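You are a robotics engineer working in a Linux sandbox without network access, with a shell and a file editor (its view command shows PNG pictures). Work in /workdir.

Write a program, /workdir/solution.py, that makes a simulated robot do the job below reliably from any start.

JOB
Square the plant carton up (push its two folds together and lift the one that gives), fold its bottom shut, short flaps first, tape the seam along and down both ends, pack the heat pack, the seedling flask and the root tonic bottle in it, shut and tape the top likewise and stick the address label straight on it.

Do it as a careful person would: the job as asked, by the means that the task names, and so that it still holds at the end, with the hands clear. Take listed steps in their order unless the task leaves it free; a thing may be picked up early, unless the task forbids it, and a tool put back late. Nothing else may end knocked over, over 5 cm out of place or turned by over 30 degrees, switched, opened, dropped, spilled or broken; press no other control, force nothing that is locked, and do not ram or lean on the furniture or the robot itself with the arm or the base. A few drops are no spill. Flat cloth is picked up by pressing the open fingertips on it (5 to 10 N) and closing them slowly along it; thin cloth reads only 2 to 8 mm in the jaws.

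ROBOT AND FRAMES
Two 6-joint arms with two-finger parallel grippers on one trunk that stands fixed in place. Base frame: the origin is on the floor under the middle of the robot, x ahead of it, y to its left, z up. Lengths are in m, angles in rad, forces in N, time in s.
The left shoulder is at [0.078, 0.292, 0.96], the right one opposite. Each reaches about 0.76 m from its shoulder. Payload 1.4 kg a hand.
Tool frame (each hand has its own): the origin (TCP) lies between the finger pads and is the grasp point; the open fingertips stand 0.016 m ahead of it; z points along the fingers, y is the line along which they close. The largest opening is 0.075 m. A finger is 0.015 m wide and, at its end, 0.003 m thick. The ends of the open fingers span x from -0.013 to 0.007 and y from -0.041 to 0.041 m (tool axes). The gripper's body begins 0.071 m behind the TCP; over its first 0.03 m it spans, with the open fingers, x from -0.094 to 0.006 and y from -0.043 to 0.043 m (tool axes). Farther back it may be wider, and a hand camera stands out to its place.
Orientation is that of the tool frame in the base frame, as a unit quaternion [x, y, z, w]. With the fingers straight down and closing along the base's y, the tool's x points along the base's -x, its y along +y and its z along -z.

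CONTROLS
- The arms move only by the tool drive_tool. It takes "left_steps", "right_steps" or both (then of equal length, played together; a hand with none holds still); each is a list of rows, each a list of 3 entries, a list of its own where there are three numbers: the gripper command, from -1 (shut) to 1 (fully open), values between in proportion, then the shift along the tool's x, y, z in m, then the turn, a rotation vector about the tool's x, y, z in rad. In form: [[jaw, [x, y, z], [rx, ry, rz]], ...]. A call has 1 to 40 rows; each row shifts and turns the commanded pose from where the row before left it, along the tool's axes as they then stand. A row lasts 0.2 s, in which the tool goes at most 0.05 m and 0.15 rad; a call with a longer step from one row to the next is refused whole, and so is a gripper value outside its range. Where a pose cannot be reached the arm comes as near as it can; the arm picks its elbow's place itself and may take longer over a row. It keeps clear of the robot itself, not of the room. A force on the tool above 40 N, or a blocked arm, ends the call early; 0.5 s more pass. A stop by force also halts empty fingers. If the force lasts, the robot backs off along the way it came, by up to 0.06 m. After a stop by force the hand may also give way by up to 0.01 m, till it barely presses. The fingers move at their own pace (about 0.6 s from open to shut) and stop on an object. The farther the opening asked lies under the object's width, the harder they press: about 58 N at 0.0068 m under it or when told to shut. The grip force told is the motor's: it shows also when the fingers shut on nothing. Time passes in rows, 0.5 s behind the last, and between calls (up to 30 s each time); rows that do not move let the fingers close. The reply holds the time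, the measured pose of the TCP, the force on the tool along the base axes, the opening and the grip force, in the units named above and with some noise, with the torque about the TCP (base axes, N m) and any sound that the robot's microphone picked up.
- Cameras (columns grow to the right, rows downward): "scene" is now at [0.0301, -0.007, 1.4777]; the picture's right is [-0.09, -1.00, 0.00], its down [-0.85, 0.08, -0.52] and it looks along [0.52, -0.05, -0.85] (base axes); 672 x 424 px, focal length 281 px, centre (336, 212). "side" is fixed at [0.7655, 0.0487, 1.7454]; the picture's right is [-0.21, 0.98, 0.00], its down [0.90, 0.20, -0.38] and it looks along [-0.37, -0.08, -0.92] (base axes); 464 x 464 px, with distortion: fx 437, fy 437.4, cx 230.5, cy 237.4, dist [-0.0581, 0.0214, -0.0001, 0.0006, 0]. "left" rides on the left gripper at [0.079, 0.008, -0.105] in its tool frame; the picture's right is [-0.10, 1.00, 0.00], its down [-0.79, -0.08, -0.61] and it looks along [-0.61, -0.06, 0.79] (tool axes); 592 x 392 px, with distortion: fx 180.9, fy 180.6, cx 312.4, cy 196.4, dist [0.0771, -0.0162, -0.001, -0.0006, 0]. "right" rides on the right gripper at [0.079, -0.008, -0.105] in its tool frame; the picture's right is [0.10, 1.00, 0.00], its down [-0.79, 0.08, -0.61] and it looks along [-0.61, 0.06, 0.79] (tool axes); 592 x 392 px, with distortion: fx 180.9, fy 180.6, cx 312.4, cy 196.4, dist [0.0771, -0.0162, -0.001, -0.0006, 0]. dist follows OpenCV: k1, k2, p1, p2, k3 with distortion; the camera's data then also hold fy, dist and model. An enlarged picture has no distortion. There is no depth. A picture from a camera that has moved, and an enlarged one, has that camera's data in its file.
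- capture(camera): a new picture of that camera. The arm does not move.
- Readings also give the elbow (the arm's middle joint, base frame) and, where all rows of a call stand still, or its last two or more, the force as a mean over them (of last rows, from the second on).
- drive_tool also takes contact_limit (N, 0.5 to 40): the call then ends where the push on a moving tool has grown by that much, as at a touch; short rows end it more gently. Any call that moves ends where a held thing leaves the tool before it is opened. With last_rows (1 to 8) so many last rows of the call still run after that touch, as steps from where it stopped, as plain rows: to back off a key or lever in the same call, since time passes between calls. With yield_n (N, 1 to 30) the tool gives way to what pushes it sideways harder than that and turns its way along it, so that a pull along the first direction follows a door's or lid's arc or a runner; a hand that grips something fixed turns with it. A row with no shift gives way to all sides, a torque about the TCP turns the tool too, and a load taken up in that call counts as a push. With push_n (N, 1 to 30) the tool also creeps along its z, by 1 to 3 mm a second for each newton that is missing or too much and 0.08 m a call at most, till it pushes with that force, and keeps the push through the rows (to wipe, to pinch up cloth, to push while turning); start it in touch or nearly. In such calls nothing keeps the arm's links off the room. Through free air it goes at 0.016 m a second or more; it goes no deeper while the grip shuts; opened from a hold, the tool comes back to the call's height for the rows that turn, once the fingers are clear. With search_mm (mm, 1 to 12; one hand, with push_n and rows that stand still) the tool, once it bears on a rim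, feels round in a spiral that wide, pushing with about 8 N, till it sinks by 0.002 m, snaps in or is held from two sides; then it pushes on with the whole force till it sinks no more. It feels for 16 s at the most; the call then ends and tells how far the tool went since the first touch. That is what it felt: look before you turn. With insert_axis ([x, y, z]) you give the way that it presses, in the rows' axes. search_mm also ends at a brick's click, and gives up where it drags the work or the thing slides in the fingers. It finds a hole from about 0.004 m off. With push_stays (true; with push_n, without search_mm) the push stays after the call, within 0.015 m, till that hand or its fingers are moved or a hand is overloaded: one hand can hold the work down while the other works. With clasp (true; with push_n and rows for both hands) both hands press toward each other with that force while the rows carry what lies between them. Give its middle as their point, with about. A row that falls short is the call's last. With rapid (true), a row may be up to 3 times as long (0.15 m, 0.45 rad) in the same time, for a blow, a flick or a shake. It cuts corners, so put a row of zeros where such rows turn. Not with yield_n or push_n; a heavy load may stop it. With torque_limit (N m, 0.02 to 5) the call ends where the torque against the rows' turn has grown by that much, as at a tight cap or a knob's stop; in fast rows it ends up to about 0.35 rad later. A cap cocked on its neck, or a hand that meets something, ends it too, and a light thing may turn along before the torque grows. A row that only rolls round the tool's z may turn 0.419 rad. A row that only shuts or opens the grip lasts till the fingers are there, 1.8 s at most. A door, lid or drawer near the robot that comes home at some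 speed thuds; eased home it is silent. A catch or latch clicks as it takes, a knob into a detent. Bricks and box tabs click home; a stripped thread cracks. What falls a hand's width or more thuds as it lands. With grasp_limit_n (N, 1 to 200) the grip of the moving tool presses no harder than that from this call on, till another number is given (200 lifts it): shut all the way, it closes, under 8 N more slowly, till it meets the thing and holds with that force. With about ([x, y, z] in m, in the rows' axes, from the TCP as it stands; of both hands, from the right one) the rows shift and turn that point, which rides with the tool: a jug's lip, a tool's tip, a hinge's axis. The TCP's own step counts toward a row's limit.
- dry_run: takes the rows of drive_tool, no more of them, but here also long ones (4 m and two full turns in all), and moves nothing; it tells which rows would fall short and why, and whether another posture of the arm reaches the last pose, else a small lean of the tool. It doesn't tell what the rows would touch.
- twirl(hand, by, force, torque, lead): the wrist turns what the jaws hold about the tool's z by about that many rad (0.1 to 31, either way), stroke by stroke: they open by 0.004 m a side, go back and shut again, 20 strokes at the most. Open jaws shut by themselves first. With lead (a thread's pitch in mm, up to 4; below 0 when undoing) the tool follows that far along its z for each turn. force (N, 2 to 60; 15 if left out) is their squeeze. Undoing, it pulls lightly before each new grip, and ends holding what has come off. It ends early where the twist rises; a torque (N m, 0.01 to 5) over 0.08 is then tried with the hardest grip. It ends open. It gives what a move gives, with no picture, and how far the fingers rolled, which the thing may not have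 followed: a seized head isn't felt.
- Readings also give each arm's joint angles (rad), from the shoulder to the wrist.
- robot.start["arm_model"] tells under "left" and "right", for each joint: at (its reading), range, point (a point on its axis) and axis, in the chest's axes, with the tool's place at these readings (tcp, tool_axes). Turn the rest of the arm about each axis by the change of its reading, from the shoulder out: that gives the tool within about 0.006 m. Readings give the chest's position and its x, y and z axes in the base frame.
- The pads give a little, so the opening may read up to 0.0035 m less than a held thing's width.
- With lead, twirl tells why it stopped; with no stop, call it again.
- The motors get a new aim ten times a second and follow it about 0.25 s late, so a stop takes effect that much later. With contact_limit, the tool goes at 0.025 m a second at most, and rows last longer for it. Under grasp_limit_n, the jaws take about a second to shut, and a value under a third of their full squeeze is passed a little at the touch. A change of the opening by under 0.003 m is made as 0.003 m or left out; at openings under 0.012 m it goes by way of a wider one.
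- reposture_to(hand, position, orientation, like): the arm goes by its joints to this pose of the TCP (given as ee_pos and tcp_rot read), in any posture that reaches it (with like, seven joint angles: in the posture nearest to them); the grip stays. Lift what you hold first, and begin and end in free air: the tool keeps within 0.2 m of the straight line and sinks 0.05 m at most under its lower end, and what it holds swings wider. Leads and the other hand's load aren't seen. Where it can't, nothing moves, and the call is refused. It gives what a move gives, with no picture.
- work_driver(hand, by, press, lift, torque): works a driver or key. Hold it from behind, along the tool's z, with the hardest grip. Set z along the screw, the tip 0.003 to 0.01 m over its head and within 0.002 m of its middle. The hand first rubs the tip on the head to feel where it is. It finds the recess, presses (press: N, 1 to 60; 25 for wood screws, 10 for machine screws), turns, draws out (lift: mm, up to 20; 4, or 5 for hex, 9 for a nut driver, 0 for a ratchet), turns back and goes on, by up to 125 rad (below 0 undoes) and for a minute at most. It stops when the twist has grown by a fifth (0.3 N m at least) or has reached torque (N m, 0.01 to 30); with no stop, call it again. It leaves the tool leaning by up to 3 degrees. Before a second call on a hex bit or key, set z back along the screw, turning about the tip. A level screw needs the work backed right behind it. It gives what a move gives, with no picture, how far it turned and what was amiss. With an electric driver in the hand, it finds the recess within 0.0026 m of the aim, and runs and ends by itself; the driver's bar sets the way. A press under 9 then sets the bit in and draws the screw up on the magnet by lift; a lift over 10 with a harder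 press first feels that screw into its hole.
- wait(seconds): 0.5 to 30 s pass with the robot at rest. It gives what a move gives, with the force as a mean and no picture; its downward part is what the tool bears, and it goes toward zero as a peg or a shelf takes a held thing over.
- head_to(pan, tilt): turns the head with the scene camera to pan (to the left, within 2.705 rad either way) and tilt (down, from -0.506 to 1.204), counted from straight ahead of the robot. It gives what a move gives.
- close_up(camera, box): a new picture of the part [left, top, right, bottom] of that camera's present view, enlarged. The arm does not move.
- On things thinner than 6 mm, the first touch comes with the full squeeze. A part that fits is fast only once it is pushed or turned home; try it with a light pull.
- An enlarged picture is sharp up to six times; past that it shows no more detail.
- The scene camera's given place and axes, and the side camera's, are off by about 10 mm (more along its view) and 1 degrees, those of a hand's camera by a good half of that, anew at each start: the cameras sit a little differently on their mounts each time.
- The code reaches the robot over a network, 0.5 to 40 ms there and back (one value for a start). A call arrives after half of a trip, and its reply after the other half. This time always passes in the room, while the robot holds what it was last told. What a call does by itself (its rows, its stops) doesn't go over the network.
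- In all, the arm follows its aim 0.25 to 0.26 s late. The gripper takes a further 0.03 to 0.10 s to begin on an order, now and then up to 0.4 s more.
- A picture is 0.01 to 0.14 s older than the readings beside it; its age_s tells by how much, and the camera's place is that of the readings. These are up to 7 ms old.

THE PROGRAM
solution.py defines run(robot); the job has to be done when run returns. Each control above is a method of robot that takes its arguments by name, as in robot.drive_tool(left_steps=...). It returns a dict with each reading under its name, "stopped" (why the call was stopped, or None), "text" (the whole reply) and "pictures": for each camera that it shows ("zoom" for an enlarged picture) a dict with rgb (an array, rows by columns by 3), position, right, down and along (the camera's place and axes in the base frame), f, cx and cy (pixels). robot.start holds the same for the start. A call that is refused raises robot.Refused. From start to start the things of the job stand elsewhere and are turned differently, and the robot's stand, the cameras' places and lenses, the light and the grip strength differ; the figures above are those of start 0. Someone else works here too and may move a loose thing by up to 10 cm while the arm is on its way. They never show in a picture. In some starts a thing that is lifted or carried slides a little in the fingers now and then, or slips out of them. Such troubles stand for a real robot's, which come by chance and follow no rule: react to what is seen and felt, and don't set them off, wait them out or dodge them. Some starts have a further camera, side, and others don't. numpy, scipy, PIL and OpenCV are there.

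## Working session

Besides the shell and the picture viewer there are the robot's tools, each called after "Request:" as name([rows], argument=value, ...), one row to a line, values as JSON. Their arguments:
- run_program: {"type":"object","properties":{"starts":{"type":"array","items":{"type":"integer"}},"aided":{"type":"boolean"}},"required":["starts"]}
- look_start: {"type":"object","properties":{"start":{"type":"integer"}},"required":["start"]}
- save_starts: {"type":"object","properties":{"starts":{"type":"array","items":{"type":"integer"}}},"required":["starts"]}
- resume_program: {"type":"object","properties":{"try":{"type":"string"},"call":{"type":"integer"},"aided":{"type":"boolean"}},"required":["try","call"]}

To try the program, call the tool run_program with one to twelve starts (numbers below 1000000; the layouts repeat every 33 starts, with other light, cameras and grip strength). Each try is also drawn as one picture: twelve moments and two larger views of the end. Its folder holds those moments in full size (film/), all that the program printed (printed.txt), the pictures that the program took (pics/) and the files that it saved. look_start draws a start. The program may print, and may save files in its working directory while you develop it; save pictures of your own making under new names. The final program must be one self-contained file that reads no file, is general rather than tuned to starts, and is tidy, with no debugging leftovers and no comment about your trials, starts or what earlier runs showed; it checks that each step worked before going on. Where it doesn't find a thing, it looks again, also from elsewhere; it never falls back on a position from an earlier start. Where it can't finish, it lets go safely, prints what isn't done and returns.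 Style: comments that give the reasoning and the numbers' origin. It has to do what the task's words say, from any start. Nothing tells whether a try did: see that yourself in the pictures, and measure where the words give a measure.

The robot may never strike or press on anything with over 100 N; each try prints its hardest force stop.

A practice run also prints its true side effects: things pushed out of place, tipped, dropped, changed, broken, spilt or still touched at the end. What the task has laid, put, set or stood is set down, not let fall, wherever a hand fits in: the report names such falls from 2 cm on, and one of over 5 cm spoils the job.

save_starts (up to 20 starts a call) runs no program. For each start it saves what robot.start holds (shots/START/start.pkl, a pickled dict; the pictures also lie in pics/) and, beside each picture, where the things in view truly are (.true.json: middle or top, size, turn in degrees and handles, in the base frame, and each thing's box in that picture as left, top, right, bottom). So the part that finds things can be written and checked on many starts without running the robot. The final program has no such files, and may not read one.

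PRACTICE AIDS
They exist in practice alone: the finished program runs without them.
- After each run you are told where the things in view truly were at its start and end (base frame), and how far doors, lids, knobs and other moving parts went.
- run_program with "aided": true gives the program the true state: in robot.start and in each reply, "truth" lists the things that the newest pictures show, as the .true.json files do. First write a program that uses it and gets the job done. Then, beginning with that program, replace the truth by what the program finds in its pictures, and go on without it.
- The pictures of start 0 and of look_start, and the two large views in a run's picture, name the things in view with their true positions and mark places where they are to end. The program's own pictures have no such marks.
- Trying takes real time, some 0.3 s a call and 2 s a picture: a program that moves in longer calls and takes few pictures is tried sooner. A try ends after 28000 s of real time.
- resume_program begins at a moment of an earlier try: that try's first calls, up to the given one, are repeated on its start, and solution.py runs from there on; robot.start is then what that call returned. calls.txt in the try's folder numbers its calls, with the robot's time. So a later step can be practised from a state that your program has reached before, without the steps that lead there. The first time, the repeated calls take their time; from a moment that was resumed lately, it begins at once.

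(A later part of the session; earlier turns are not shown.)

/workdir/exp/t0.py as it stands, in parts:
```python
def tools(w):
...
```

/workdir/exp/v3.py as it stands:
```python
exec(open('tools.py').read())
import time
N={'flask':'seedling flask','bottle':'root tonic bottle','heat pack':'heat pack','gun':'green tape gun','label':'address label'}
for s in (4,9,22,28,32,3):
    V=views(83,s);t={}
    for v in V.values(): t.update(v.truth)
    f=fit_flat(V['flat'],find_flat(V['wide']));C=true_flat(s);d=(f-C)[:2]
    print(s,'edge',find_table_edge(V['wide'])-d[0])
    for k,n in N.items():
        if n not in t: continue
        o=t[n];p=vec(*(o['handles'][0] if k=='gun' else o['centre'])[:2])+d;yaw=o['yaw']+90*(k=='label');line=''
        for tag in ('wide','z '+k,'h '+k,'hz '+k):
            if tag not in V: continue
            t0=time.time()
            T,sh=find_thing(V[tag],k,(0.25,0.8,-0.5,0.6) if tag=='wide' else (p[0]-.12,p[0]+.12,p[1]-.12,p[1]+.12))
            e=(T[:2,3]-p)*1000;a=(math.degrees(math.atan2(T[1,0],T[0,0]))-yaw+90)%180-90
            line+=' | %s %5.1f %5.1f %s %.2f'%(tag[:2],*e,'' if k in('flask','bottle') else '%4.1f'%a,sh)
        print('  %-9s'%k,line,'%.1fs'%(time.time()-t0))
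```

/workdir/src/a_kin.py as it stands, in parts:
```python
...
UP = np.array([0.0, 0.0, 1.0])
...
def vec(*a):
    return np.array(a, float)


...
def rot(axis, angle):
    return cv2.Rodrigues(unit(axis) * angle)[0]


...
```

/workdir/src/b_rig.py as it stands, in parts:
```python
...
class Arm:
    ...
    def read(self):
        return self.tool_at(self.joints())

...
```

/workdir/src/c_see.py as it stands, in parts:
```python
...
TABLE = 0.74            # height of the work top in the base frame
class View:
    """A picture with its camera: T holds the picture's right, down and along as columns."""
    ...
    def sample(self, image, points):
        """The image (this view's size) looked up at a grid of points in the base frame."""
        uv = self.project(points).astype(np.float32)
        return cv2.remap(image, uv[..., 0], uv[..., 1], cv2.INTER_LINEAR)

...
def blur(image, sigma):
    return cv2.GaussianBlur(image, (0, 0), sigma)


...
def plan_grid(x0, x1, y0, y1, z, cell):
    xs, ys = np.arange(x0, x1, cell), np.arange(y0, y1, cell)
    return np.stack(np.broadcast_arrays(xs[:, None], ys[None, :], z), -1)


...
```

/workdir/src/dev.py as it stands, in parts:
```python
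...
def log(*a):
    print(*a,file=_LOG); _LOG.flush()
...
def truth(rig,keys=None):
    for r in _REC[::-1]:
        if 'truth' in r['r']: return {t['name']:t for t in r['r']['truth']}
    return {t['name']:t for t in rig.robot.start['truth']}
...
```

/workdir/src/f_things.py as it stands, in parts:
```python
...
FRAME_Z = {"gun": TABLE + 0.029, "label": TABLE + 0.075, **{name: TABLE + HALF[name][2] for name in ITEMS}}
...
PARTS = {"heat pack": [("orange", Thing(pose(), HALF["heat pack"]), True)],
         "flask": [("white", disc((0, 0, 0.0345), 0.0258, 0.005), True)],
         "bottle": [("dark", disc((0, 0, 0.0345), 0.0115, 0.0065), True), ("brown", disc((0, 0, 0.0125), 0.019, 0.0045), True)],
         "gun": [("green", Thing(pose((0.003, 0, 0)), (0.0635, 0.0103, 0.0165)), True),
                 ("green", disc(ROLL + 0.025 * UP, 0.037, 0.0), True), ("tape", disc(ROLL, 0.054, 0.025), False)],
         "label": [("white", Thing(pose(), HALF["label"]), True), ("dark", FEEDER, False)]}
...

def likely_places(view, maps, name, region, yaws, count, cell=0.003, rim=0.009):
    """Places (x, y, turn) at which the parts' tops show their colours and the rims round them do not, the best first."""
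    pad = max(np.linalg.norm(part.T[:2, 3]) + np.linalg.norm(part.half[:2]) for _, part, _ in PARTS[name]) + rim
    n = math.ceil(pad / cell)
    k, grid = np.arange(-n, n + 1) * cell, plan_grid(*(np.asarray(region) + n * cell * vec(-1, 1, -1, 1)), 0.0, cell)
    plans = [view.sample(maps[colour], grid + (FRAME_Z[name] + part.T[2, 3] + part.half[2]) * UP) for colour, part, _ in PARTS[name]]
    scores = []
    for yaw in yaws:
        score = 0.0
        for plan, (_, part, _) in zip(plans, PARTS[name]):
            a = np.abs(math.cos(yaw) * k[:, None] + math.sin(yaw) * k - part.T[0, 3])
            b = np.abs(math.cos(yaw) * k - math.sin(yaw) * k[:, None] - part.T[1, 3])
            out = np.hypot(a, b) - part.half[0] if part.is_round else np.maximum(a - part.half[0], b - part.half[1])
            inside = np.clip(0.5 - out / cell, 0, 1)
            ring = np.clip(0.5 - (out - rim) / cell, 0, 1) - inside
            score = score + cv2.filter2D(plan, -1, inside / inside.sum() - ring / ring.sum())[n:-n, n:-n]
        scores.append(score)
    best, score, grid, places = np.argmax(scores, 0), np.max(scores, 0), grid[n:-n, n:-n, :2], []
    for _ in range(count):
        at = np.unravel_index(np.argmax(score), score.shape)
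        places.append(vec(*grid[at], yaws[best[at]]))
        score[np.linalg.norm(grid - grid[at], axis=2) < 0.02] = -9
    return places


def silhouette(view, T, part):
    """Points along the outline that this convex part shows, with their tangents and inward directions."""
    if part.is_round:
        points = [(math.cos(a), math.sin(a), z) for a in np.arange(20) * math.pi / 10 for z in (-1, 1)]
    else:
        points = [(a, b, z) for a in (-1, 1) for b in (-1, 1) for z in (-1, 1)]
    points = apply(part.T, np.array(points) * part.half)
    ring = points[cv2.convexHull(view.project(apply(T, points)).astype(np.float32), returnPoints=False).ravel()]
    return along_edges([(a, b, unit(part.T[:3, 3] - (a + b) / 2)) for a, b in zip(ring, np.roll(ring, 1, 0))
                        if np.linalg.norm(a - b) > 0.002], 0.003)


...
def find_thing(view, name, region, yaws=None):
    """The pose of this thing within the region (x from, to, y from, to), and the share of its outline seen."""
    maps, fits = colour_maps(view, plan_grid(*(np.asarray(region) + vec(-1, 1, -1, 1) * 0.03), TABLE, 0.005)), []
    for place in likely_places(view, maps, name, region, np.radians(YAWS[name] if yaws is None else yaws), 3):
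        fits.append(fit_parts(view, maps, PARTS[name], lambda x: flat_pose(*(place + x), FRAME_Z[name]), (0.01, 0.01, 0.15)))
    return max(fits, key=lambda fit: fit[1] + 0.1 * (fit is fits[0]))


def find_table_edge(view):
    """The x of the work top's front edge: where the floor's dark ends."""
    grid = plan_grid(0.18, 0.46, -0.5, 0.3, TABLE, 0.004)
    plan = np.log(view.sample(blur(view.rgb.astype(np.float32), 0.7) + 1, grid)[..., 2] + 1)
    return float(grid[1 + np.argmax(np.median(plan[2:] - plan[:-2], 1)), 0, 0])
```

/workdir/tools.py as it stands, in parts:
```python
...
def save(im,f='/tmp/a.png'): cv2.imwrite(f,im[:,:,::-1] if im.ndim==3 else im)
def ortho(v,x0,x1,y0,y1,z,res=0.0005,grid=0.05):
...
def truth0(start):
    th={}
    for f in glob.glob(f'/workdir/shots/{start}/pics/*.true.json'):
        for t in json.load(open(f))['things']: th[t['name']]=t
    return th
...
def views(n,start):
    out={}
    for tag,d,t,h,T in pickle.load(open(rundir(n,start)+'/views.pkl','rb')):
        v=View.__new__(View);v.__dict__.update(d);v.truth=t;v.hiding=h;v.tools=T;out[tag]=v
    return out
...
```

```bash
cd /workdir; python3 - <<'EOF'
import re
s=open('src/f_things.py').read()
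a=s.index('def likely_places');b=s.index('def silhouette')
s=s[:a]+'''def likely_places(view, maps, name, region, yaws, count, cell=0.003, rim=0.009):
    """Places (x, y, turn) at which the parts show their colours and the rims round them do not, the best first."""
    n = math.ceil((max(np.linalg.norm(part.T[:2, 3]) + np.linalg.norm(part.half) for _, part, _ in PARTS[name]) + rim) / cell)
    kernel = plan_grid(-n * cell, (n + 0.5) * cell, -n * cell, (n + 0.5) * cell, 0.0, cell)
    grid = plan_grid(*(np.asarray(region) + n * cell * vec(-1, 1, -1, 1)), FRAME_Z[name], cell)
    sight = grid.mean((0, 1)) - view.T[:3, 3]
    scores = np.zeros((len(yaws), len(grid) - 2 * n, grid.shape[1] - 2 * n), np.float32)
    for colour, part, _ in PARTS[name]:
        plan = view.sample(maps[colour], grid + part.T[2, 3] * UP)
        slant = vec(-1, 0, 1)[:, None, None, None] * sight * part.half[2] / abs(sight[2])     # its sides show too
        for score, yaw in zip(scores, yaws):
            p = np.abs((kernel + slant) @ rot(UP, yaw) - part.T[:3, 3])[..., :2]
            out = (np.linalg.norm(p, axis=3) - part.half[0] if part.is_round else (p - part.half[:2]).max(3)).min(0)
            inside = np.clip(0.5 - out / cell, 0, 1)
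            ring = np.clip(0.5 - (out - rim) / cell, 0, 1) - inside
            score += cv2.filter2D(plan, -1, inside / inside.sum() - ring / ring.sum())[n:-n, n:-n]
    best, score, grid, places = scores.argmax(0), scores.max(0), grid[n:-n, n:-n, :2], []
    for _ in range(count):
        at = np.unravel_index(np.argmax(score), score.shape)
        places.append(vec(*grid[at], yaws[best[at]]))
        score[np.linalg.norm(grid - grid[at], axis=2) < 0.012] = -9
    return places


'''+s[b:]
open('src/f_things.py','w').write(s)
EOF
python3 exp/v3.py | grep -v "flask\|label\|edge"
```

```text
  bottle     | wi  -1.5  -0.4  0.98 | z   -1.2  -0.0  0.85 | h    1.8  -0.1  0.86 | hz   1.7  -0.1  0.78 0.1s
  heat pack  | wi   5.3   1.2  3.4 0.75 | z    0.8  -0.2  1.2 0.98 | h    8.1   3.1  2.7 0.59 | hz   0.8   1.0  2.1 0.69 0.1s
  gun        | wi   4.0  -0.9  1.4 1.00 2.5s
  bottle     | wi  -1.1   0.5  0.91 | z   -1.1   0.8  0.89 | h   -2.4   2.3  0.89 | hz  -2.2   2.8  0.88 0.1s
  heat pack  | wi  -1.3   1.7  7.6 0.96 | z   -0.8   1.2  0.1 0.99 0.1s
  gun        | wi   1.6  -0.3 -0.1 1.00 | z    1.1  -0.1  0.8 0.95 | h    0.2   2.9  0.7 0.80 | hz   0.3   2.9  0.6 0.81 1.2s
  bottle     | wi  -3.0   0.5  0.98 | z   -1.8   0.6  0.86 | h   -1.3   2.3  0.81 | hz  -1.3   2.2  0.72 0.1s
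  heat pack  | wi   1.4   1.3  0.5 0.98 | z   -0.7   0.7  0.3 1.00 | h   -0.2  -2.3 -0.3 0.82 | hz   0.1  -1.6 -0.1 0.97 0.1s
  gun        | wi   1.7   0.1  1.5 1.00 | z   -0.3  -0.8  0.8 0.99 | h    0.6   1.8  0.3 0.93 | hz   0.5   1.8  0.3 0.92 1.3s
  bottle     | wi   2.1  -0.9  0.94 | z    0.8  -1.5  0.88 | h   -0.4   4.7  0.88 | hz  -0.2   4.7  0.82 0.1s
  heat pack  | wi   2.7  -1.0 -8.8 0.97 | z    0.9  -3.8  1.8 0.98 0.1s
  gun        | wi   6.8  -2.6  0.7 1.00 | z    3.9  -3.5  0.2 0.98 | h   -0.2   4.2 -0.0 0.81 | hz  -0.1   4.5 -0.0 0.81 1.4s
  bottle     | wi  -3.8   0.7  0.91 | z   -4.1   0.7  0.84 | h    0.6   1.4  0.87 | hz   0.2   1.2  0.77 0.1s
  heat pack  | wi   1.1   3.6 -7.5 0.93 | z   -0.3   3.0 -2.5 0.91 0.1s
  gun        | wi   0.8  -1.4  0.3 1.00 | z   -1.2  -1.8  1.0 0.97 1.1s
  bottle     | wi  -1.8   0.0  0.94 | z   -1.5   0.0  0.88 | h    5.2   2.0  0.90 | hz   5.0   2.2  0.82 0.1s
  heat pack  | wi   3.1   0.8 -1.5 0.92 | z    0.4   0.2 -0.4 0.95 | h    4.3   3.9  0.6 0.88 | hz   4.3   1.8 -0.0 0.83 0.1s
  gun        | wi   3.4  -1.2  0.5 1.00 | z    1.2  -1.6  0.5 0.99 | h   -2.9   4.8  0.1 0.80 | hz  -3.1   4.8  0.1 0.80 1.2s
```

```bash
cd /workdir; sed -n 56,280p src/h_square.py
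```

```text
    def flat_goal(self, now):
        """Where the flat carton leaves room for both hands, with the way there pushing least aside."""
        prints = {name: t.footprint() for name, t in self.things.items() if name not in ("carton", "label")}
        far = max(FAR_LIMIT, corners(flat_pose(*now), FLAT_HALF)[:, 0].max())
        others = [t for name, t in self.things.items() if name != "carton"]
        hand = hand_balls(MAX_OPENING)

        def gaps(place):
            return vec(*(Thing(flat_pose(*place), (*FLAT_HALF, 1.0)).gap(balls) for balls in prints.values()))

        def price(name):
            """An item behind the carton has free table behind it, so it may well be nudged along."""
            if name not in ITEMS:
                return 5
            return 0.15 if self.things[name].T[0, 3] > 0.58 and abs(self.things[name].T[1, 3] - now[1]) < 0.19 else 1

        need, prices = np.minimum(gaps(now), 0.012), vec(*map(price, prints))

        def cost(goal):
            way = np.array([gaps(now + s * (goal - now)) for s in (0.25, 0.5, 0.75, 1.0)])
            C = flat_pose(*goal)
            room = clearance(placed_balls(lifting_pose(C, 0.0, LEANS[-1], 0.6, 0.012), hand), others)
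            return -(0.02 * abs(goal[2] - 0.05) + 0.05 * np.linalg.norm(goal[:2] - now[:2])
                     + 5 * max(0, ENTRY_X - (goal[0] - FLAT_HALF[0] * math.cos(goal[2])))
                     + 5 * max(0, corners(C, FLAT_HALF)[:, 0].max() - far)
                     + prices @ np.maximum(need - way.min(0), 0) + 2 * max(0, 0.01 - room) + 0.1 * max(0, 0.04 - room))

        steps = [(0.02, 0, 0), (0, 0.02, 0), (0, 0, 0.1), (0, 0.02, 0.1), (0, 0.02, -0.1), (0.02, 0, 0.1), (0.02, 0, -0.1)]
        return max((climb(cost, (max(now[0], 0.505), now[1], yaw), steps, 4) for yaw in (0.05, now[2])), key=lambda r: r[1])[0]

    def slide_flat(self, goal):
        """Both hands press their shut fingertips on the flat carton and draw it along."""
        now, left, right = self.carton.as_flat(), self.rig.left, self.rig.right
        way = line(now, flat_pose(*goal), 0.012, 0.05)
        holds = {}
        for arm, y in ((left, 0.135), (right, -0.025)):
            arm.jaw, arm.push_at = SHUT, TIP_MIDDLE
            point = vec(-0.07, y, FLAT_TOP - 0.003 * (arm is left))
            R = rot(UP, -0.55 * SIDE[arm.hand]) @ rot(EY, -0.4) @ frame(-UP, EY)
            holds[arm] = [tip_pose(apply(C, point), R) for C in [now] + way]
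            self.travel(arm, shifted(holds[arm][0], 0.06 * UP))
        if self.see_carton() > 0.015:
            return
        self.rig.move_both(holds[left][0], holds[right][0], step=0.02)
        self.rig.move_both(holds[left][0], holds[right][0], pushes=(-6 * UP, -6 * UP))
        drag = 2 * unit(way[-1][:3, 3] - now[:3, 3]) - 6 * UP
        self.rig.play({arm: path[1:] for arm, path in holds.items()}, {arm: [drag] * len(way) for arm in holds})
        self.rig.move_both(left.aim, right.aim)
        self.rig.move_both(shifted(left.aim, 0.06 * UP), shifted(right.aim, 0.06 * UP))
        self.set_carton(lying(way[-1], FLAT_ANGLE))

    def lay_flat_carton(self):
        for _ in range(3):
            self.park()
            now = see_flat(self.eyes)[0]
            if now is None:
                raise Failed("the flat carton is not to be seen")
            self.set_carton(lying(flat_pose(*now), FLAT_ANGLE))
            goal = self.flat_goal(now)
            note("flat", now, goal)
            if np.all(np.abs(goal - now) < (0.006, 0.015, 0.08)):
                return
            self.slide_flat(goal)
        self.park()
        self.see_carton()

    def opening_holds(self, C):
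        """The left hand's axes, as low as may be, and the right hand's lean and pitch, all with room to work."""
        left, right = self.rig.arms
        lifts = [(lean, pitch) for lean in LEANS for pitch in (0.2, 0.4, 0.6)]
        rooms = [self.gap(right, lifting_pose(C, 0.0, *lift, 0.012), ("table", "carton", "arm"), MAX_OPENING) for lift in lifts]
        lifts = [lift for lift, room in zip(lifts, rooms) if room >= min(max(rooms), 0.008)]
        for pitch in np.radians(np.arange(32, 60, 2)):
            for heading in (-0.2, -0.1, 0.0, 0.1, 0.2):
                R = rot(UP, heading) @ rot(EY, pitch) @ frame(EX, UP)
                T = tip_pose(apply(C, (-FLAT_HALF[0] - 0.006, 0, 0.005)), R, UPPER_EDGE)
                if self.gap(left, T, ("table", "carton", "arm"), 0.0) > 0.008:
                    beside = self.balls(left, shifted(T, 0.02 * C[:3, 0]), 0.0)
                    for lift in lifts:
                        if all(balls_gap(self.balls(right, lifting_pose(C, rad(a), *lift), MAX_OPENING), beside) > 0.002
                               for a in (0, 15, 30, 50, 90, 135)):
                            return R, lift
        raise Failed("the hands find no room at the flat carton")

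    def pin_lower_layer(self, R):
        """Work the left fingertips in between the two layers and press the lower one on the table.

        Without that the stiff creases keep the carton flat, and it would rise as one with the lifted fold.
        """
        left, right = self.rig.arms
        C = self.carton.as_flat()
        X, Y = C[:3, 0], C[:3, 1]
        left.jaw, right.jaw = SHUT, OPEN
        left.push_at, right.push_at = UPPER_EDGE, TIP_MIDDLE

        def tips(depth, z, y=0.0):
            return tip_pose(apply(C, (depth - FLAT_HALF[0], y, z)), R, UPPER_EDGE)

        steady = max((tip_pose(apply(C, (0.0, -0.02, FLAT_TOP)), rot(UP, heading) @ rot(EY, -lean) @ frame(-UP, EY))
                      for heading in (1.3, 1.1, 0.9) for lean in (0.55, 0.7)),
                     key=lambda T: min(right.margin(shifted(T, 0.05 * UP)), 0.15))
        self.travel(left, tips(-0.006, 0.05))
        self.travel(right, shifted(steady, 0.05 * UP))
        if self.see_carton() > 0.006:
            return False
        right.move(steady, step=0.02)
        right.move(steady, push=-22 * UP - 4 * X)
        left.move(tips(-0.006, 0.012), step=0.015)
        left.settle(0.0007)
        left.move(tips(-0.006, 0.0055), step=0.003)
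        left.settle(0.0007)
        before = right.read()[:3, 3]
        left.move(tips(0.005, 0.008), step=0.002, push=3 * X)
        for depth, y in ((0.010, 0.02), (0.015, -0.02), (0.019, 0.02), (0.021, -0.01)):     # sawing eases the friction
            left.move(tips(depth, 0.011, y), step=0.008, push=5 * X + UP + 2 * np.sign(y) * Y)
        left.move(tips(0.021, 0.0085, 0.0), push=4 * X)
        note("entered", apply(inv(C) @ left.read(), UPPER_EDGE), "slid", right.read()[:3, 3] - before)
        left.push_at = LOWER_EDGE
        left.move(left.read(), push=-PIN * UP)
        note("pinned", apply(inv(C) @ left.read(), left.push_at))
        right.move(right.aim)
        right.move_by(0.05 * UP)
        return True

    def lift_fold(self, C, lift):
        right = self.rig.right
        right.push_at = OUTER_TIP
        beside = lifting_pose(C, 0.0, *lift, 0.01)
        self.travel(right, shifted(beside, 0.09 * UP))
        right.move(shifted(beside, 0.01 * UP))
        right.settle()
        right.move(beside, step=0.004)
        right.move(lifting_pose(C, 0.0, *lift), step=0.003, push=6 * C[:3, 1])

    def bend_walls(self, C, lift, start, end):
        """Turn the right wall from start to end, follow it back as it springs, and take both hands off."""
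        (left, right), Y = self.rig.arms, C[:3, 1]
        angles = np.linspace(start, end, math.ceil((end - start) / rad(3)) + 1)[1:]
        # The creases yield at about 3 N across the wall; a squeeze keeps the fold from slipping off the pad.
        self.rig.play({right: [lifting_pose(C, a, *lift) for a in angles]},
                      {right: [3 * (UP * math.cos(a) + Y * math.sin(a)) + 6 * Y * max(0, math.cos(a)) ** 4 for a in angles]})
        self.rig.call("wait", seconds=SET_TIME)
        if DEBUG: DEBUG("bent")
        rest = rest_angle(end)
        right.move(*(lifting_pose(C, a, *lift) for a in np.linspace(end, rest + rad(5), 11)))
        right.move(shifted(right.aim, -0.04 * Y), shifted(right.aim, -0.06 * Y + 0.05 * UP), step=0.015)
        left.move(left.aim)
        out = -FLAT_HALF[0] - 0.008 - apply(inv(C) @ left.aim, LOWER_EDGE)[0]
        left.move(shifted(left.aim, 0.012 * UP), shifted(left.aim, 0.03 * UP + out * C[:3, 0]), step=0.015)
        self.set_carton(lying(C, rest))

    def tube_gap(self, angle, shift, names):
        """The room between these things and the tube, if its walls stood at angle and it lay by shift to the right."""
        C = self.carton.as_flat()
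        tube = lying(shifted(C, -shift * C[:3, 1]), angle)
        return min((tube.gaps(self.things[name].rim()).min() for name in names if name in self.things), default=1.0)

    def push_tube_right(self):
        """Make room for the left wall to swing out, as far as the feeder allows."""
        left, C, angle = self.rig.left, self.carton.as_flat(), self.carton.angle
        Y, distance = C[:3, 1], 0.0
        while (distance < 0.13 and self.tube_gap(angle - rad(10), distance + 0.005, ["feeder"]) > 0.005
               and (self.tube_gap(OVERBEND, distance, ITEMS + ("gun",)) < 0.02 or C[1, 3] + 0.075 - distance > 0.02)):
            distance += 0.005
        if distance < 0.015:
            return
        left.jaw, left.push_at = OPEN, TIP_MIDDLE
        ways = [[tip_pose(apply(C, (0, FLAT_HALF[1] + 0.008 - z / math.tan(angle), z)) - d * Y,
                          C[:3, :3] @ rot(EX, -lean) @ frame(-UP, side * EX)) for d in (0, distance)]
                for z in (0.05, 0.07, 0.09, 0.11) for lean in (0.35, 0.6, 0.85, 0.15) for side in (1, -1)]
        cartons = [self.carton, self.carton.changed(-distance * Y[:2])]
        i, room = self.best_ways({left: ways}, cartons, {left: MAX_OPENING})
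        note("push", distance, i, room)
        self.travel(left, shifted(ways[i][0], 0.05 * UP + 0.02 * Y))
        left.move(shifted(ways[i][0], 0.012 * Y), ways[i][1], step=0.012)
        left.move_by(0.02 * Y + 0.05 * UP)
        self.set_carton(cartons[1])

    def overbend(self):
        """Pin the floor of the half-open tube and bend the walls on past square, as far as they spring back."""
        (left, right), C, angle = self.rig.arms, self.carton.as_flat(), self.carton.angle
        X, Y, end = C[:3, 0], C[:3, 1], OVERBEND
        while end > rad(110) and self.tube_gap(end, 0.0, ITEMS + ("gun",)) < 0.002:
            end -= rad(2)
        angles = np.linspace(angle, end, 4)
        pins = [tip_pose(apply(C, (x, y, BOARD)), rot(UP, heading) @ rot(EY, pitch) @ frame(EX, UP), LOWER_EDGE)
                for x in (-0.10, -0.11) for y in (0.07, 0.09, 0.11) for pitch in np.radians((34, 42, 50)) for heading in (0, -0.3, 0.3)]
        lifts = [(lean, pitch, 0.0, x) for x in (-0.01, -0.04, -0.08) for lean in LEANS[:2] for pitch in (0.2, 0.5)]
        i, k, room = self.best_ways({left: [[T] * 4 for T in pins], right: [[lifting_pose(C, a, *lift) for a in angles] for lift in lifts]},
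                                    [lying(C, a) for a in angles], {left: 0.0, right: MAX_OPENING}, 0.012)
        note("overbend", math.degrees(end), i, k, room)
        left.jaw, right.jaw, left.push_at, right.push_at = SHUT, OPEN, LOWER_EDGE, OUTER_TIP
        beside = shifted(lifting_pose(C, angle, *lifts[k]), -0.02 * Y)
        self.travel(right, shifted(beside, 0.04 * UP - 0.02 * Y))
        self.travel(left, shifted(pins[i], 0.035 * UP - 0.04 * X))
        left.move(shifted(pins[i], 0.014 * UP - 0.03 * X), shifted(pins[i], 0.014 * UP), pins[i], step=0.015)
        left.move(left.aim, push=-14 * UP)
        right.move(beside, step=0.015)
        self.bend_walls(C, lifts[k], angle, end)

    def square_up(self):
        for _ in range(5):
            if self.carton.angle > rad(25):
                break
            self.lay_flat_carton()
            R, lift = self.opening_holds(self.carton.as_flat())
            if self.pin_lower_layer(R):
                self.see_carton()
                self.lift_fold(self.carton.as_flat(), lift)
                self.bend_walls(self.carton.as_flat(), lift, 0.0, rad(97))
            self.park(self.rig.right, self.rig.left)
            self.see_carton(shear=True)
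        else:
            raise Failed("the carton does not open")
        for _ in range(5):
            self.push_tube_right()
            self.park()
            self.see_carton(shear=True)
            self.overbend()
            self.park(self.rig.right, self.rig.left)
            self.see_carton(shear=True)
            if self.carton.angle > rad(86):
                return
        raise Failed("the carton does not stay square")
```

```bash
cd /workdir; cat src/i_turn.py; sed -n 75,175p src/j_fold.py; cat exp/e44.py exp/e47.py
```

```text
# ------------------------------------------------------- turning the carton over

CLASP = 7               # N from each side: ten times what the carton's weight needs
CLASP_OPENINGS = (0.05, 0.035)          # on the end walls and on the long walls
LEVEL = 0.19            # sine of the fingers' slope: steeper than 15 degrees, their tips slide on an upright wall
TIP_CORNER = {1: vec(0.007, 0, TIP), -1: vec(-0.0065, 0, TIP)}       # on the camera's side and on the other; the pads grip there


def level_frame(carton, axis=0):
    """At the carton's middle: y along this one of its axes, to the robot's left; z up."""
    u = unit(carton.T[:3, axis] * (1, 1, 0))
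    u *= np.sign(u[1])
    return pose(carton.T[:3, 3], np.column_stack([np.cross(u, UP), u, UP]))


def heading_of(carton, axis=0):
    return math.atan2(*level_frame(carton, axis)[1::-1, 1])


def carton_way(carton, axis, xy, count, heading=math.pi / 2):
    """The carton on its way up, a quarter turn over about this axis, and down at its new place with the axis toward heading."""
    F, lift, way = level_frame(carton, axis), 0.02, []
    for s in np.linspace(0, 1, count):
        R = rot(UP, min(1, 2 * s) * (heading - heading_of(carton, axis))) @ rot(F[:3, 1], s ** 1.5 * math.pi / 2)
        way.append(Carton(R @ carton.T[:3, :3], F[:2, 3] + s * (np.asarray(xy) - F[:2, 3]), carton.angle, carton.flaps))
    top = max(c.T[2, 3] for c in way) + lift
    heights = np.interp(np.linspace(0, 1, count), (0, 0.4, 0.75, 1), (way[0].T[2, 3] + lift, top, top, way[-1].T[2, 3] + lift))
    return [carton] + [c.moved(shifted(c.T, max(z - c.T[2, 3], lift) * UP)) for c, z in zip(way, heights)] + [way[-1]]


def clasp_way(hand, cartons, axis, pitch, x, z, inward, camera_in):
    """The hand's poses with both fingertips on the wall that faces along the axis, for each of these cartons.

    The hand swivels about the line between its fingertips, to point at least that far inward and to stay near level.
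    """
    s, first, way = SIDE[hand], inv(cartons[0].T) @ level_frame(cartons[0], axis), []
    for c in cartons:
        T = c.T @ first
        slope = abs((T[:3, :3] @ rot(EY, pitch))[2, 0])
        a = max(inward, math.acos(LEVEL / max(slope, LEVEL)))
        way.append(T @ tip_pose(vec(x, s * (END, SIDE_WALL)[axis], z),
                                rot(EY, pitch) @ rot(UP, -s * a) @ frame(EX, -s * camera_in * UP), TIP_CORNER[camera_in]))
    return way


def clasp_holds(axis):
    """For each spot on the two walls, the holds there. Both hands must press at the same spot, or the carton spins.

    The two fingertips stand along the wall's length where they can: that keeps the soft tube from shearing.
    """
    if axis == 1:
        return [[(rad(pitch), -0.075, 0.028, rad(inward), camera_in) for camera_in in (-1, 1) for inward in (55, 50) for pitch in (20, 15, 10, 25)]]
    return [[(rad(pitch), x, z, rad(inward), camera_in) for camera_in in (-1, 1) for inward in (60, 70, 80, 50)
             for pitch in (0, 15, -15, -30, -45) if abs(x) + 0.026 * math.sin(rad(abs(pitch))) < 0.048]
            for x, z in ((-0.02, 0.025), (-0.03, 0.04), (0.0, 0.04))]


class Turning(Squaring):
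    """The carton is carried and turned between both hands, as it is too wide for one and too light to grip hard."""

    def plan_turn(self, axis, xy):
        states, best = carton_way(self.carton, axis, xy, 5), (-1.0, None)
        for holds in clasp_holds(axis):
            i, k, room = self.best_ways({arm: [clasp_way(arm.hand, states, axis, *hold) for hold in holds] for arm in self.rig.arms},
                                        states, dict.fromkeys(self.rig.arms, CLASP_OPENINGS[axis]), 0.015)
            note("carry", i, k, room)
            if room > best[0]:
                best = (room, (holds[i], holds[k]))
            if room > 0.012:
                break
        return best

    def turn_carton(self, axis, xy, holds):
        arms, way = self.rig.arms, carton_way(self.carton, axis, xy, 25)
        paths = {arm: clasp_way(arm.hand, way, axis, *hold) for arm, hold in zip(arms, holds)}
        outward = {arm: [SIDE[arm.hand] * level_frame(c, axis)[:3, 1] for c in way] for arm in arms}

        def go(steps, force, away=0.0):
            return self.rig.play({arm: [shifted(paths[arm][i], away * outward[arm][i]) for i in steps] for arm in arms},
                                 {arm: [-force * outward[arm][i] for i in steps] for arm in arms})

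        for arm, hold in zip(arms, holds):
            arm.jaw, arm.push_at = jaw_for(CLASP_OPENINGS[axis]), TIP_CORNER[hold[-1]]
            self.travel(arm, shifted(paths[arm][0], 0.015 * outward[arm][0] + 0.02 * UP))
        go([0, 0], 0, 0.008)
        for arm in arms:
            arm.settle(0.002)
        go([0, 0], 0)
        go([0, 0], CLASP)
        if DEBUG: DEBUG("clasped")
        go(range(14), CLASP)
        if DEBUG: DEBUG("mid")
        go(range(14, len(way) - 1), CLASP)
        if DEBUG: DEBUG("turned")
        self.rig.move_both(*(shifted(paths[arm][-1], -0.002 * UP) for arm in arms), step=0.005, pushes=[arm.push for arm in arms])
        go([-1, -1], 0)
        go([-1, -1], 0, 0.02)
        self.set_carton(way[-1])
    def leave_flap(self, arm, carton, opening=0.04):
        """Let go, and draw the whole hand clear of the carton, which stands like this now."""
        arm.grip(jaw_for(opening))
        self.set_carton(carton)
        way = [arm.aim @ pose((0, 0, -0.04))]
        while self.things["carton"].gap(self.balls(arm, way[-1])) < 0.02 and len(way) < 6:
            way.append(lean_in(arm, shifted(way[-1], 0.02 * UP), way[-1][:3, 3]))
        arm.move(*way, step=0.02)

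    def slide_carton(self, xy, heading):
        """Slide and turn the standing carton by one of its upright flaps."""
        states = [self.carton] + slid(self.carton, xy, heading, 12)
        room, arm, way = max((self.plan_pinch(flap, states, 0.012) for flap in LONG_FLAPS), key=lambda b: b[0])
        self.pinch_flap(arm, way[0])
        self.rig.play({arm: through(arm.aim, way[1:], 0.012, 0.06)})
        arm.settle(0.002)
        self.leave_flap(arm, states[-1])

    def right_carton(self, xy, heading):
        """From standing on an end wall: tip it over by the uppermost flap and let it down on its bottom.

        The flap bends along, which spares the wrist a third of the turn.
        """
        carton, flap = self.carton, RIGHT if self.carton.T[2, 0] < 0 else LEFT
        axis, states = level_frame(carton, 1)[:3, 1], []
        for s in np.linspace(0, 1, 17):
            R = rot(UP, s * s * wrap(heading + math.pi / 2 - heading_of(carton, 1))) @ rot(axis, s * math.pi / 2)
            states.append(Carton(R @ carton.T[:3, :3], carton.T[:2, 3] + s * (np.asarray(xy) - carton.T[:2, 3]), carton.angle, carton.flaps))
            states[-1].flaps[TOP][flap] = rad(24) * s
        room, arm, way = self.plan_pinch(flap, states, 0.02)
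        self.pinch_flap(arm, way[0])
        self.rig.play({arm: way[1:9]})
        if DEBUG: DEBUG("half")
        self.rig.play({arm: through(arm.aim, way[9:], 0.015)})
        if DEBUG: DEBUG("down")
        self.leave_flap(arm, with_flaps(states[-1], [flap], 0.0))

    def crease_long_flap(self, flap, places, goal=None):
        """Pinch the flap and roll it about its crease, pressing down so that the carton does not roll along.

        That is done at the first of these places that leaves the wrist room; then the carton is slid on to its goal.
        """
        best = (-1.0,)
        for place in places:
            states = [self.carton] + slid(self.carton, *place, 8)
            states += [with_flaps(states[-1], [flap], rad(a)) for a in (*np.linspace(6, 73, 12), 65, 57, 49, 42)]
            states += slid(states[-1], *(goal or place), 8)
            best = max(best, (*self.plan_pinch(flap, states, 0.015), states), key=lambda b: b[0])
            note("crease", place, best[0])
            if best[0] > 0.011:
                break
        room, arm, way, states = best
        self.pinch_flap(arm, way[0])
        arm.move(*way[1:9], step=0.012, turn=0.06)
        arm.move(arm.aim, push=-3 * UP)
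        self.rig.play({arm: way[9:21]}, {arm: arm.push})
        self.rig.call("wait", seconds=SET_TIME)
        if DEBUG: DEBUG("bent")
        arm.move(*way[21:25])
        arm.move(*way[25:], step=0.012, turn=0.06)
        arm.settle(0.002, 2)
        if DEBUG: DEBUG("back")
        self.leave_flap(arm, states[-1], 0.02)

    def crease_long_flaps(self, xy, heading):
        near, far = sorted(LONG_FLAPS, key=lambda flap: flap_frame(self.carton, flap)[0, 3])
        here = self.carton.T[:2, 3]
        self.crease_long_flap(far, [(here + d, rad(a)) for d in (vec(0, 0), vec(-0.02, 0)) for a in (90, 100, 80)])
        self.park()
        self.see_carton()
        self.crease_long_flap(near, [(vec(x, xy[1]), rad(a)) for x in (xy[0], xy[0] + 0.02, xy[0] + 0.04) for a in (60, 52, 68)], (xy, heading))

    def fold_short_flaps(self):
        """Fold both short flaps in, and pinch each against its wall so that it stays down."""
        arms, wide, narrow = self.rig.arms, 0.05, 0.018
        way = ((-0.045, 0.04), (wide / 2 - 0.006, 0.04), (wide / 2 - 0.006, -0.035), (narrow / 2 - 0.006, -0.035))
        leans = {arm: next((lean for lean in np.radians((17, 22, 27)) if
                            min(arm.margin(creasing_pose(arm.hand, self.carton, lean, *p)) for p in way) > 0.08), rad(32)) for arm in arms}

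        def go(step, gap, force=0.0, pace=0.01):
            for arm in arms:
                arm.jaw = jaw_for(gap)
            self.rig.move_both(*(creasing_pose(arm.hand, self.carton, leans[arm], *way[step]) for arm in arms), step=pace,
                               pushes=[-force * UP] * 2)

        for arm in arms:
            arm.jaw, arm.push_at = jaw_for(wide), TIP_MIDDLE
            self.travel(arm, creasing_pose(arm.hand, self.carton, leans[arm], *way[0]))
            arm.settle(0.002)
        go(1, wide)
        go(2, wide, 2)
        go(3, narrow, 1, 0.006)
        self.rig.call("wait", seconds=SET_TIME)
        if DEBUG: DEBUG("pinched")
        go(2, wide)
        go(1, wide, pace=0.02)
        self.set_carton(with_flaps(self.carton, SHORT_FLAPS, math.pi / 2))
def main(w):
    global DEBUG
    rig=w.rig;L,R=rig.arms
    def D(tag): rig.picture('scene');tr(rig,tag);snap(rig,tag,p=(0.46,0,0.85),half=0.22)
    DEBUG=D
    w.lay_gun(w.crosswise(),WORK_GRIP);w.park();w.see_carton();ckpt(w,'laid2')
    xy=(0.50,0.0);room,holds=w.plan_turn(1,xy);log(room,holds)
    w.turn_carton(1,xy,holds);w.park();w.see_carton();D('end');ckpt(w,'onend')
    w.right_carton((0.46,0.01),rad(-37));w.park();w.see_carton();D('upright');ckpt(w,'upright')
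    for k in ITEMS: snap(rig,k[:4],p=w.things[k].T[:3,3],half=0.07)
def main(w):
    global DEBUG
    rig=w.rig;L,R=rig.arms;w.table_edge=0.3
    def D(tag):
        rig.picture('scene');tr(rig,tag)
        if tag in('bent','long','end','shut'): snap(rig,tag,p=(0.46,0,0.85),half=0.17)
    DEBUG=D
    w.crease_long_flaps((0.46,0.01),rad(30));w.park();w.see_carton()
    D('long');ckpt(w,'long')
    G=w.crosswise() if 'MOCK' in globals() else gun_truth(w)
    w.take_gun(G,WORK_GRIP);ckpt(w,'gun')
    S=w.seam=seam_frame(w.carton)
    w.shut_long_flaps();D('shut');ckpt(w,'shut')
    e=w.tape_first_end();D('first');w.edge=e
    w.tape_top(e);D('top');ckpt(w,'top')
    w.tape_last_end(e+2*END);D('last');ckpt(w,'cut')
    w.lift_hold();w.park(R);w.travel(L,shifted(L.aim,vec(-0.1,0.2,0.03)))
    rig.call('wait',seconds=5);D('end');ckpt(w,'taped')
```

```bash
cd /workdir
python3 - <<'EOF'
exec(open('/workdir/tools.py').read())
ims=[]
for s in (22,28):
    v=views(83,s)['wide'];ims.append(ortho(v,0.08,0.92,-0.6,0.95,TABLE,0.001))
    if 'carton leaflet' in v.truth: print(v.truth['carton leaflet'])
print(views(83,32)['h bottle'].truth.get('carton leaflet'))
save(np.vstack(ims))
for s in range(33):
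    t=truth0(s);print(s,[t[k]['centre'][:2] for k in ('pot deck','carton leaflet') if k in t],end='; ')
EOF
```

```text
{'name': 'carton leaflet', 'centre': [0.871, 0.02, 0.873], 'size': [0.42, 0.193, 0.265], 'yaw': -90.0, 'tilt': 0, 'foot_top_z': [0.74, 1.005]}
0 []; 1 []; 2 []; 3 []; 4 []; 5 []; 6 []; 7 []; 8 []; 9 []; 10 []; 11 []; 12 []; 13 []; 14 []; 15 []; 16 []; 17 []; 18 [[0.518, -0.545]]; 19 []; 20 []; 21 []; 22 []; 23 []; 24 []; 25 []; 26 []; 27 []; 28 []; 29 []; 30 []; 31 []; 32 [[0.568, -0.495]]; 
```

View /tmp/a.png

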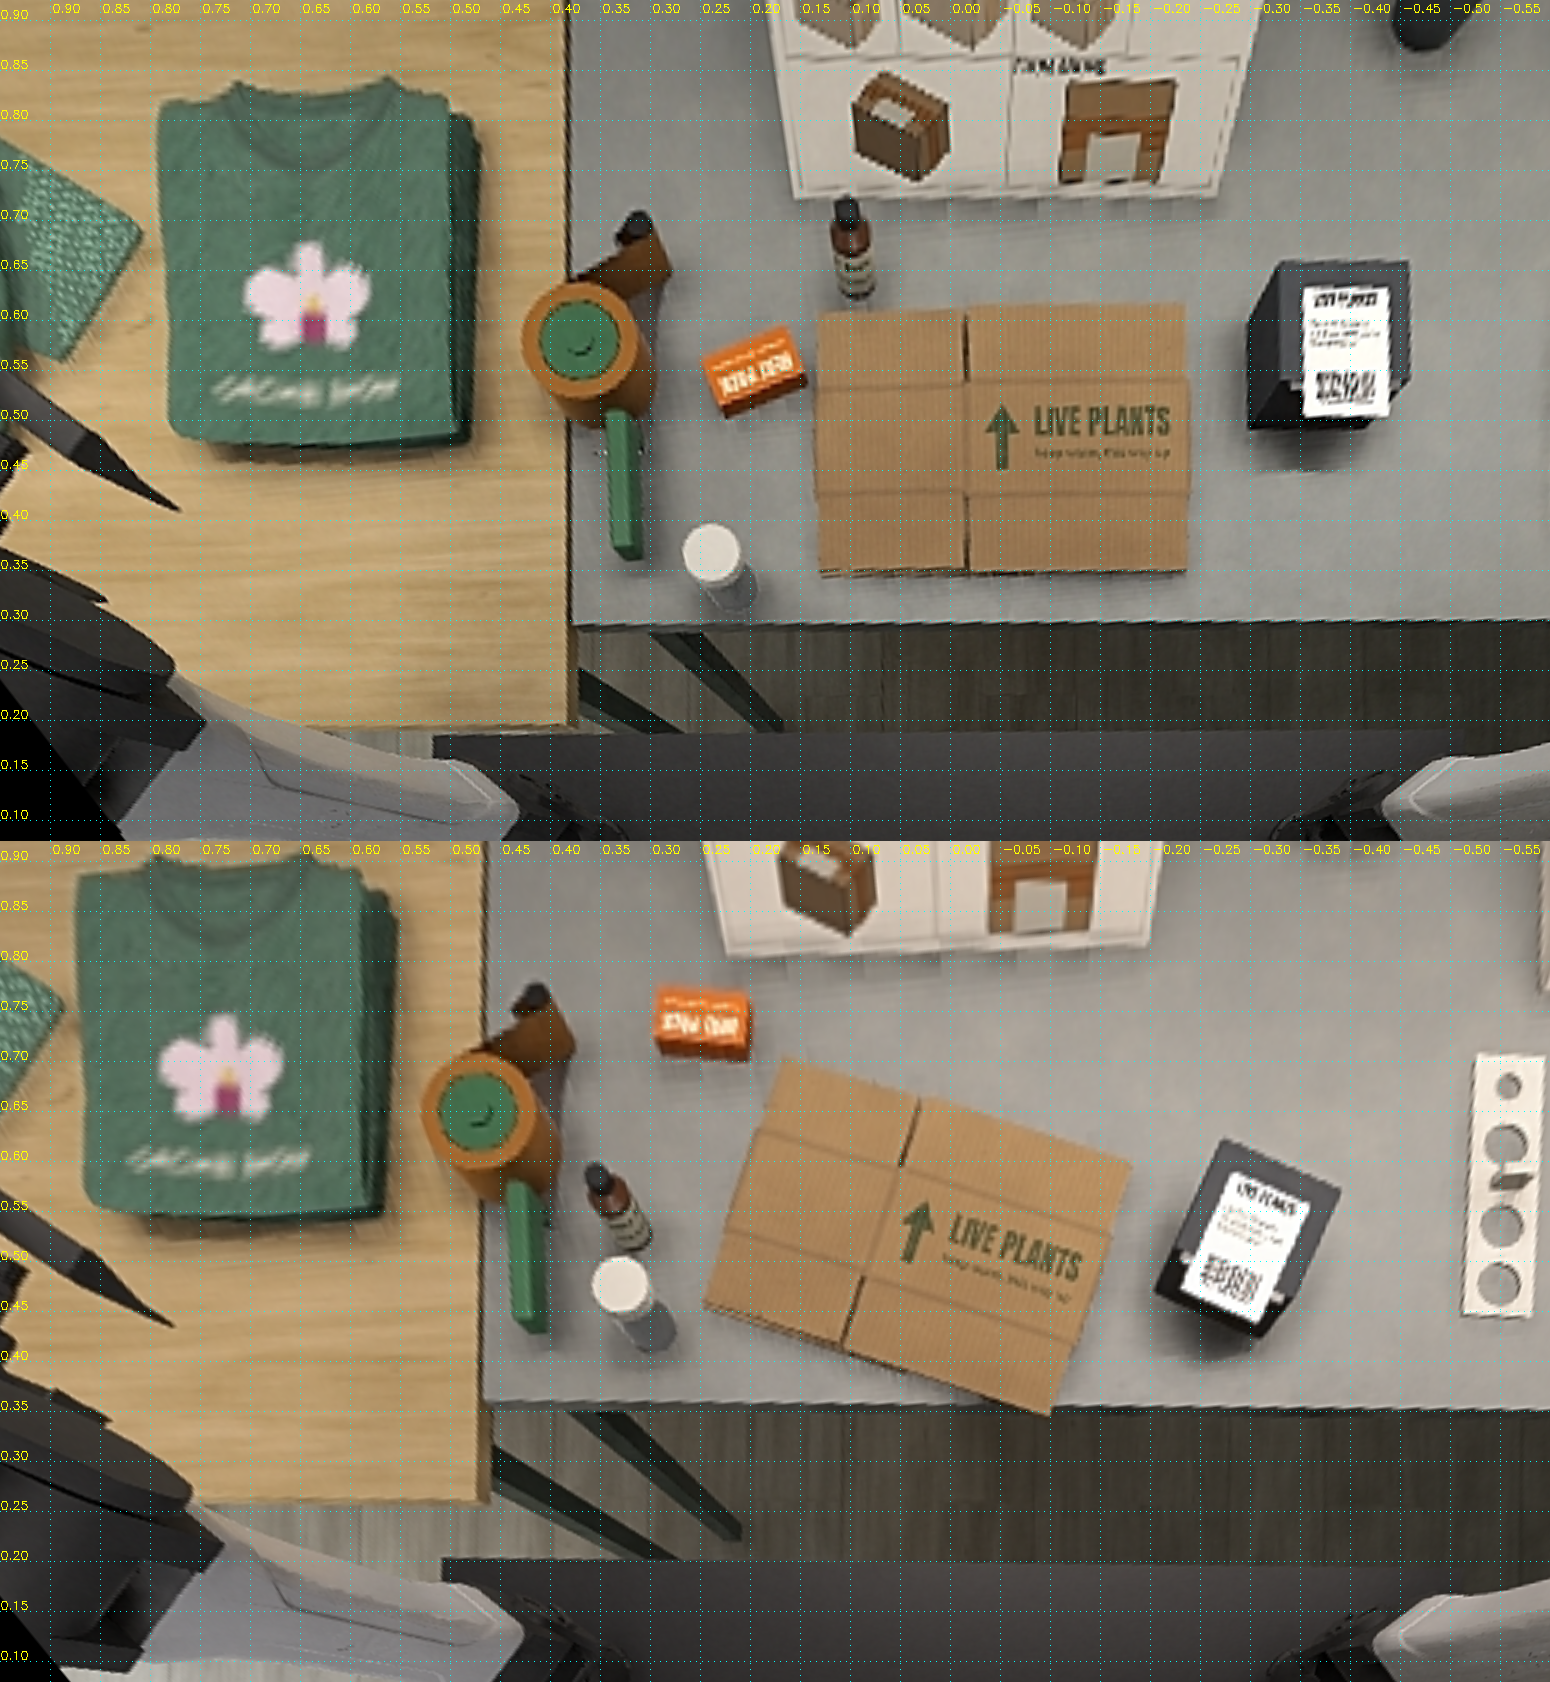

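```bash
cd /workdir; python3 - <<'EOF'
import re
s=open('src/f_things.py').read()
s=s[:s.index('def find_table_edge')]+'''def find_table(view):
    """The x of the work top's front edge, where the dark floor ends, and the y at which the wooden bench adjoins it."""
    rgb, grid = np.log(blur(view.rgb.astype(np.float32), 0.7) + 2), plan_grid(0.20, 0.46, -0.5, 0.25, TABLE, 0.004)
    light = view.sample(rgb[..., 2], grid)
    edge = grid[1 + np.argmax(np.median(light[2:] - light[:-2], 1)), 0, 0]
    grid = plan_grid(edge + 0.01, edge + 0.6, 0.25, 0.72, TABLE, 0.004)
    wood = view.sample(rgb[..., 0] - rgb[..., 2], grid)
    return edge, grid[0, 3 + np.argmax(np.median(wood[:, 6:] - wood[:, :-6], 0)), 1]
'''
open('src/f_things.py','w').write(s)
EOF
cat > exp/v4.py <<'EOF'
exec(open('tools.py').read())
for s in range(33):
    v=View(pickle.load(open(f'shots/{s}/start.pkl','rb'))['pictures']['scene']);e,b=find_table(v);g=truth0(s).get('green tape gun')
    print(s,'%.3f %.3f'%(e,b),g and '(%.3f %.3f)'%(g['handles'][0][0]-e,g['handles'][0][1]-b),end=' | ')
for s in (4,9,22,28,32,3):
    v=views(83,s)['wide'];print(s,find_table(v),find_thing(v,'gun',(0.25,0.8,-0.5,0.6))[0][:2,3])
EOF
python3 exp/v4.py
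```

```text
0 0.300 0.438 (0.099 -0.070) | 1 0.300 0.462 (0.114 -0.104) | 2 0.248 0.498 (0.105 -0.082) | 3 0.316 0.478 (0.085 -0.127) | 4 0.328 0.418 None | 5 0.288 0.518 (0.168 -0.061) | 6 0.328 0.570 (0.121 -0.068) | 7 0.284 0.466 (0.224 -0.118) | 8 0.308 0.522 (0.087 -0.058) | 9 0.292 0.626 (0.133 -0.162) | 10 0.292 0.518 (0.145 -0.056) | 11 0.332 0.534 (0.132 -0.076) | 12 0.344 0.366 (0.135 -0.063) | 13 0.344 0.378 (0.169 -0.069) | 14 0.336 0.554 (0.123 -0.047) | 15 0.348 0.470 (0.116 -0.062) | 16 0.260 0.526 (0.104 -0.068) | 17 0.308 0.434 (0.116 -0.083) | 18 0.296 0.466 (0.108 -0.052) | 19 0.296 0.458 (0.096 -0.096) | 20 0.264 0.454 (0.118 -0.095) | 21 0.236 0.502 (0.170 -0.095) | 22 0.304 0.394 (0.110 -0.086) | 23 0.312 0.478 (0.136 -0.126) | 24 0.296 0.438 (0.118 -0.080) | 25 0.256 0.378 (0.185 -0.071) | 26 0.340 0.530 (0.114 -0.068) | 27 0.308 0.482 (0.137 -0.117) | 28 0.356 0.494 (0.110 -0.081) | 29 0.288 0.426 (0.126 -0.068) | 30 0.296 0.410 (0.130 -0.054) | 31 0.348 0.414 (0.116 -0.056) | 32 0.340 0.530 None | 4 (np.float64(0.34400000000000014), np.float64(0.42200000000000015)) [0.527  0.3467]
9 (np.float64(0.2920000000000001), np.float64(0.5260000000000002)) [0.4171 0.4721]
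22 (np.float64(0.3000000000000001), np.float64(0.3860000000000001)) [0.4153 0.3124]
28 (np.float64(0.35600000000000015), np.float64(0.4660000000000002)) [0.4816 0.4058]
32 (np.float64(0.34000000000000014), np.float64(0.5340000000000003)) [0.4943 0.4264]
3 (np.float64(0.3080000000000001), np.float64(0.42200000000000015)) [0.414  0.3463]
```

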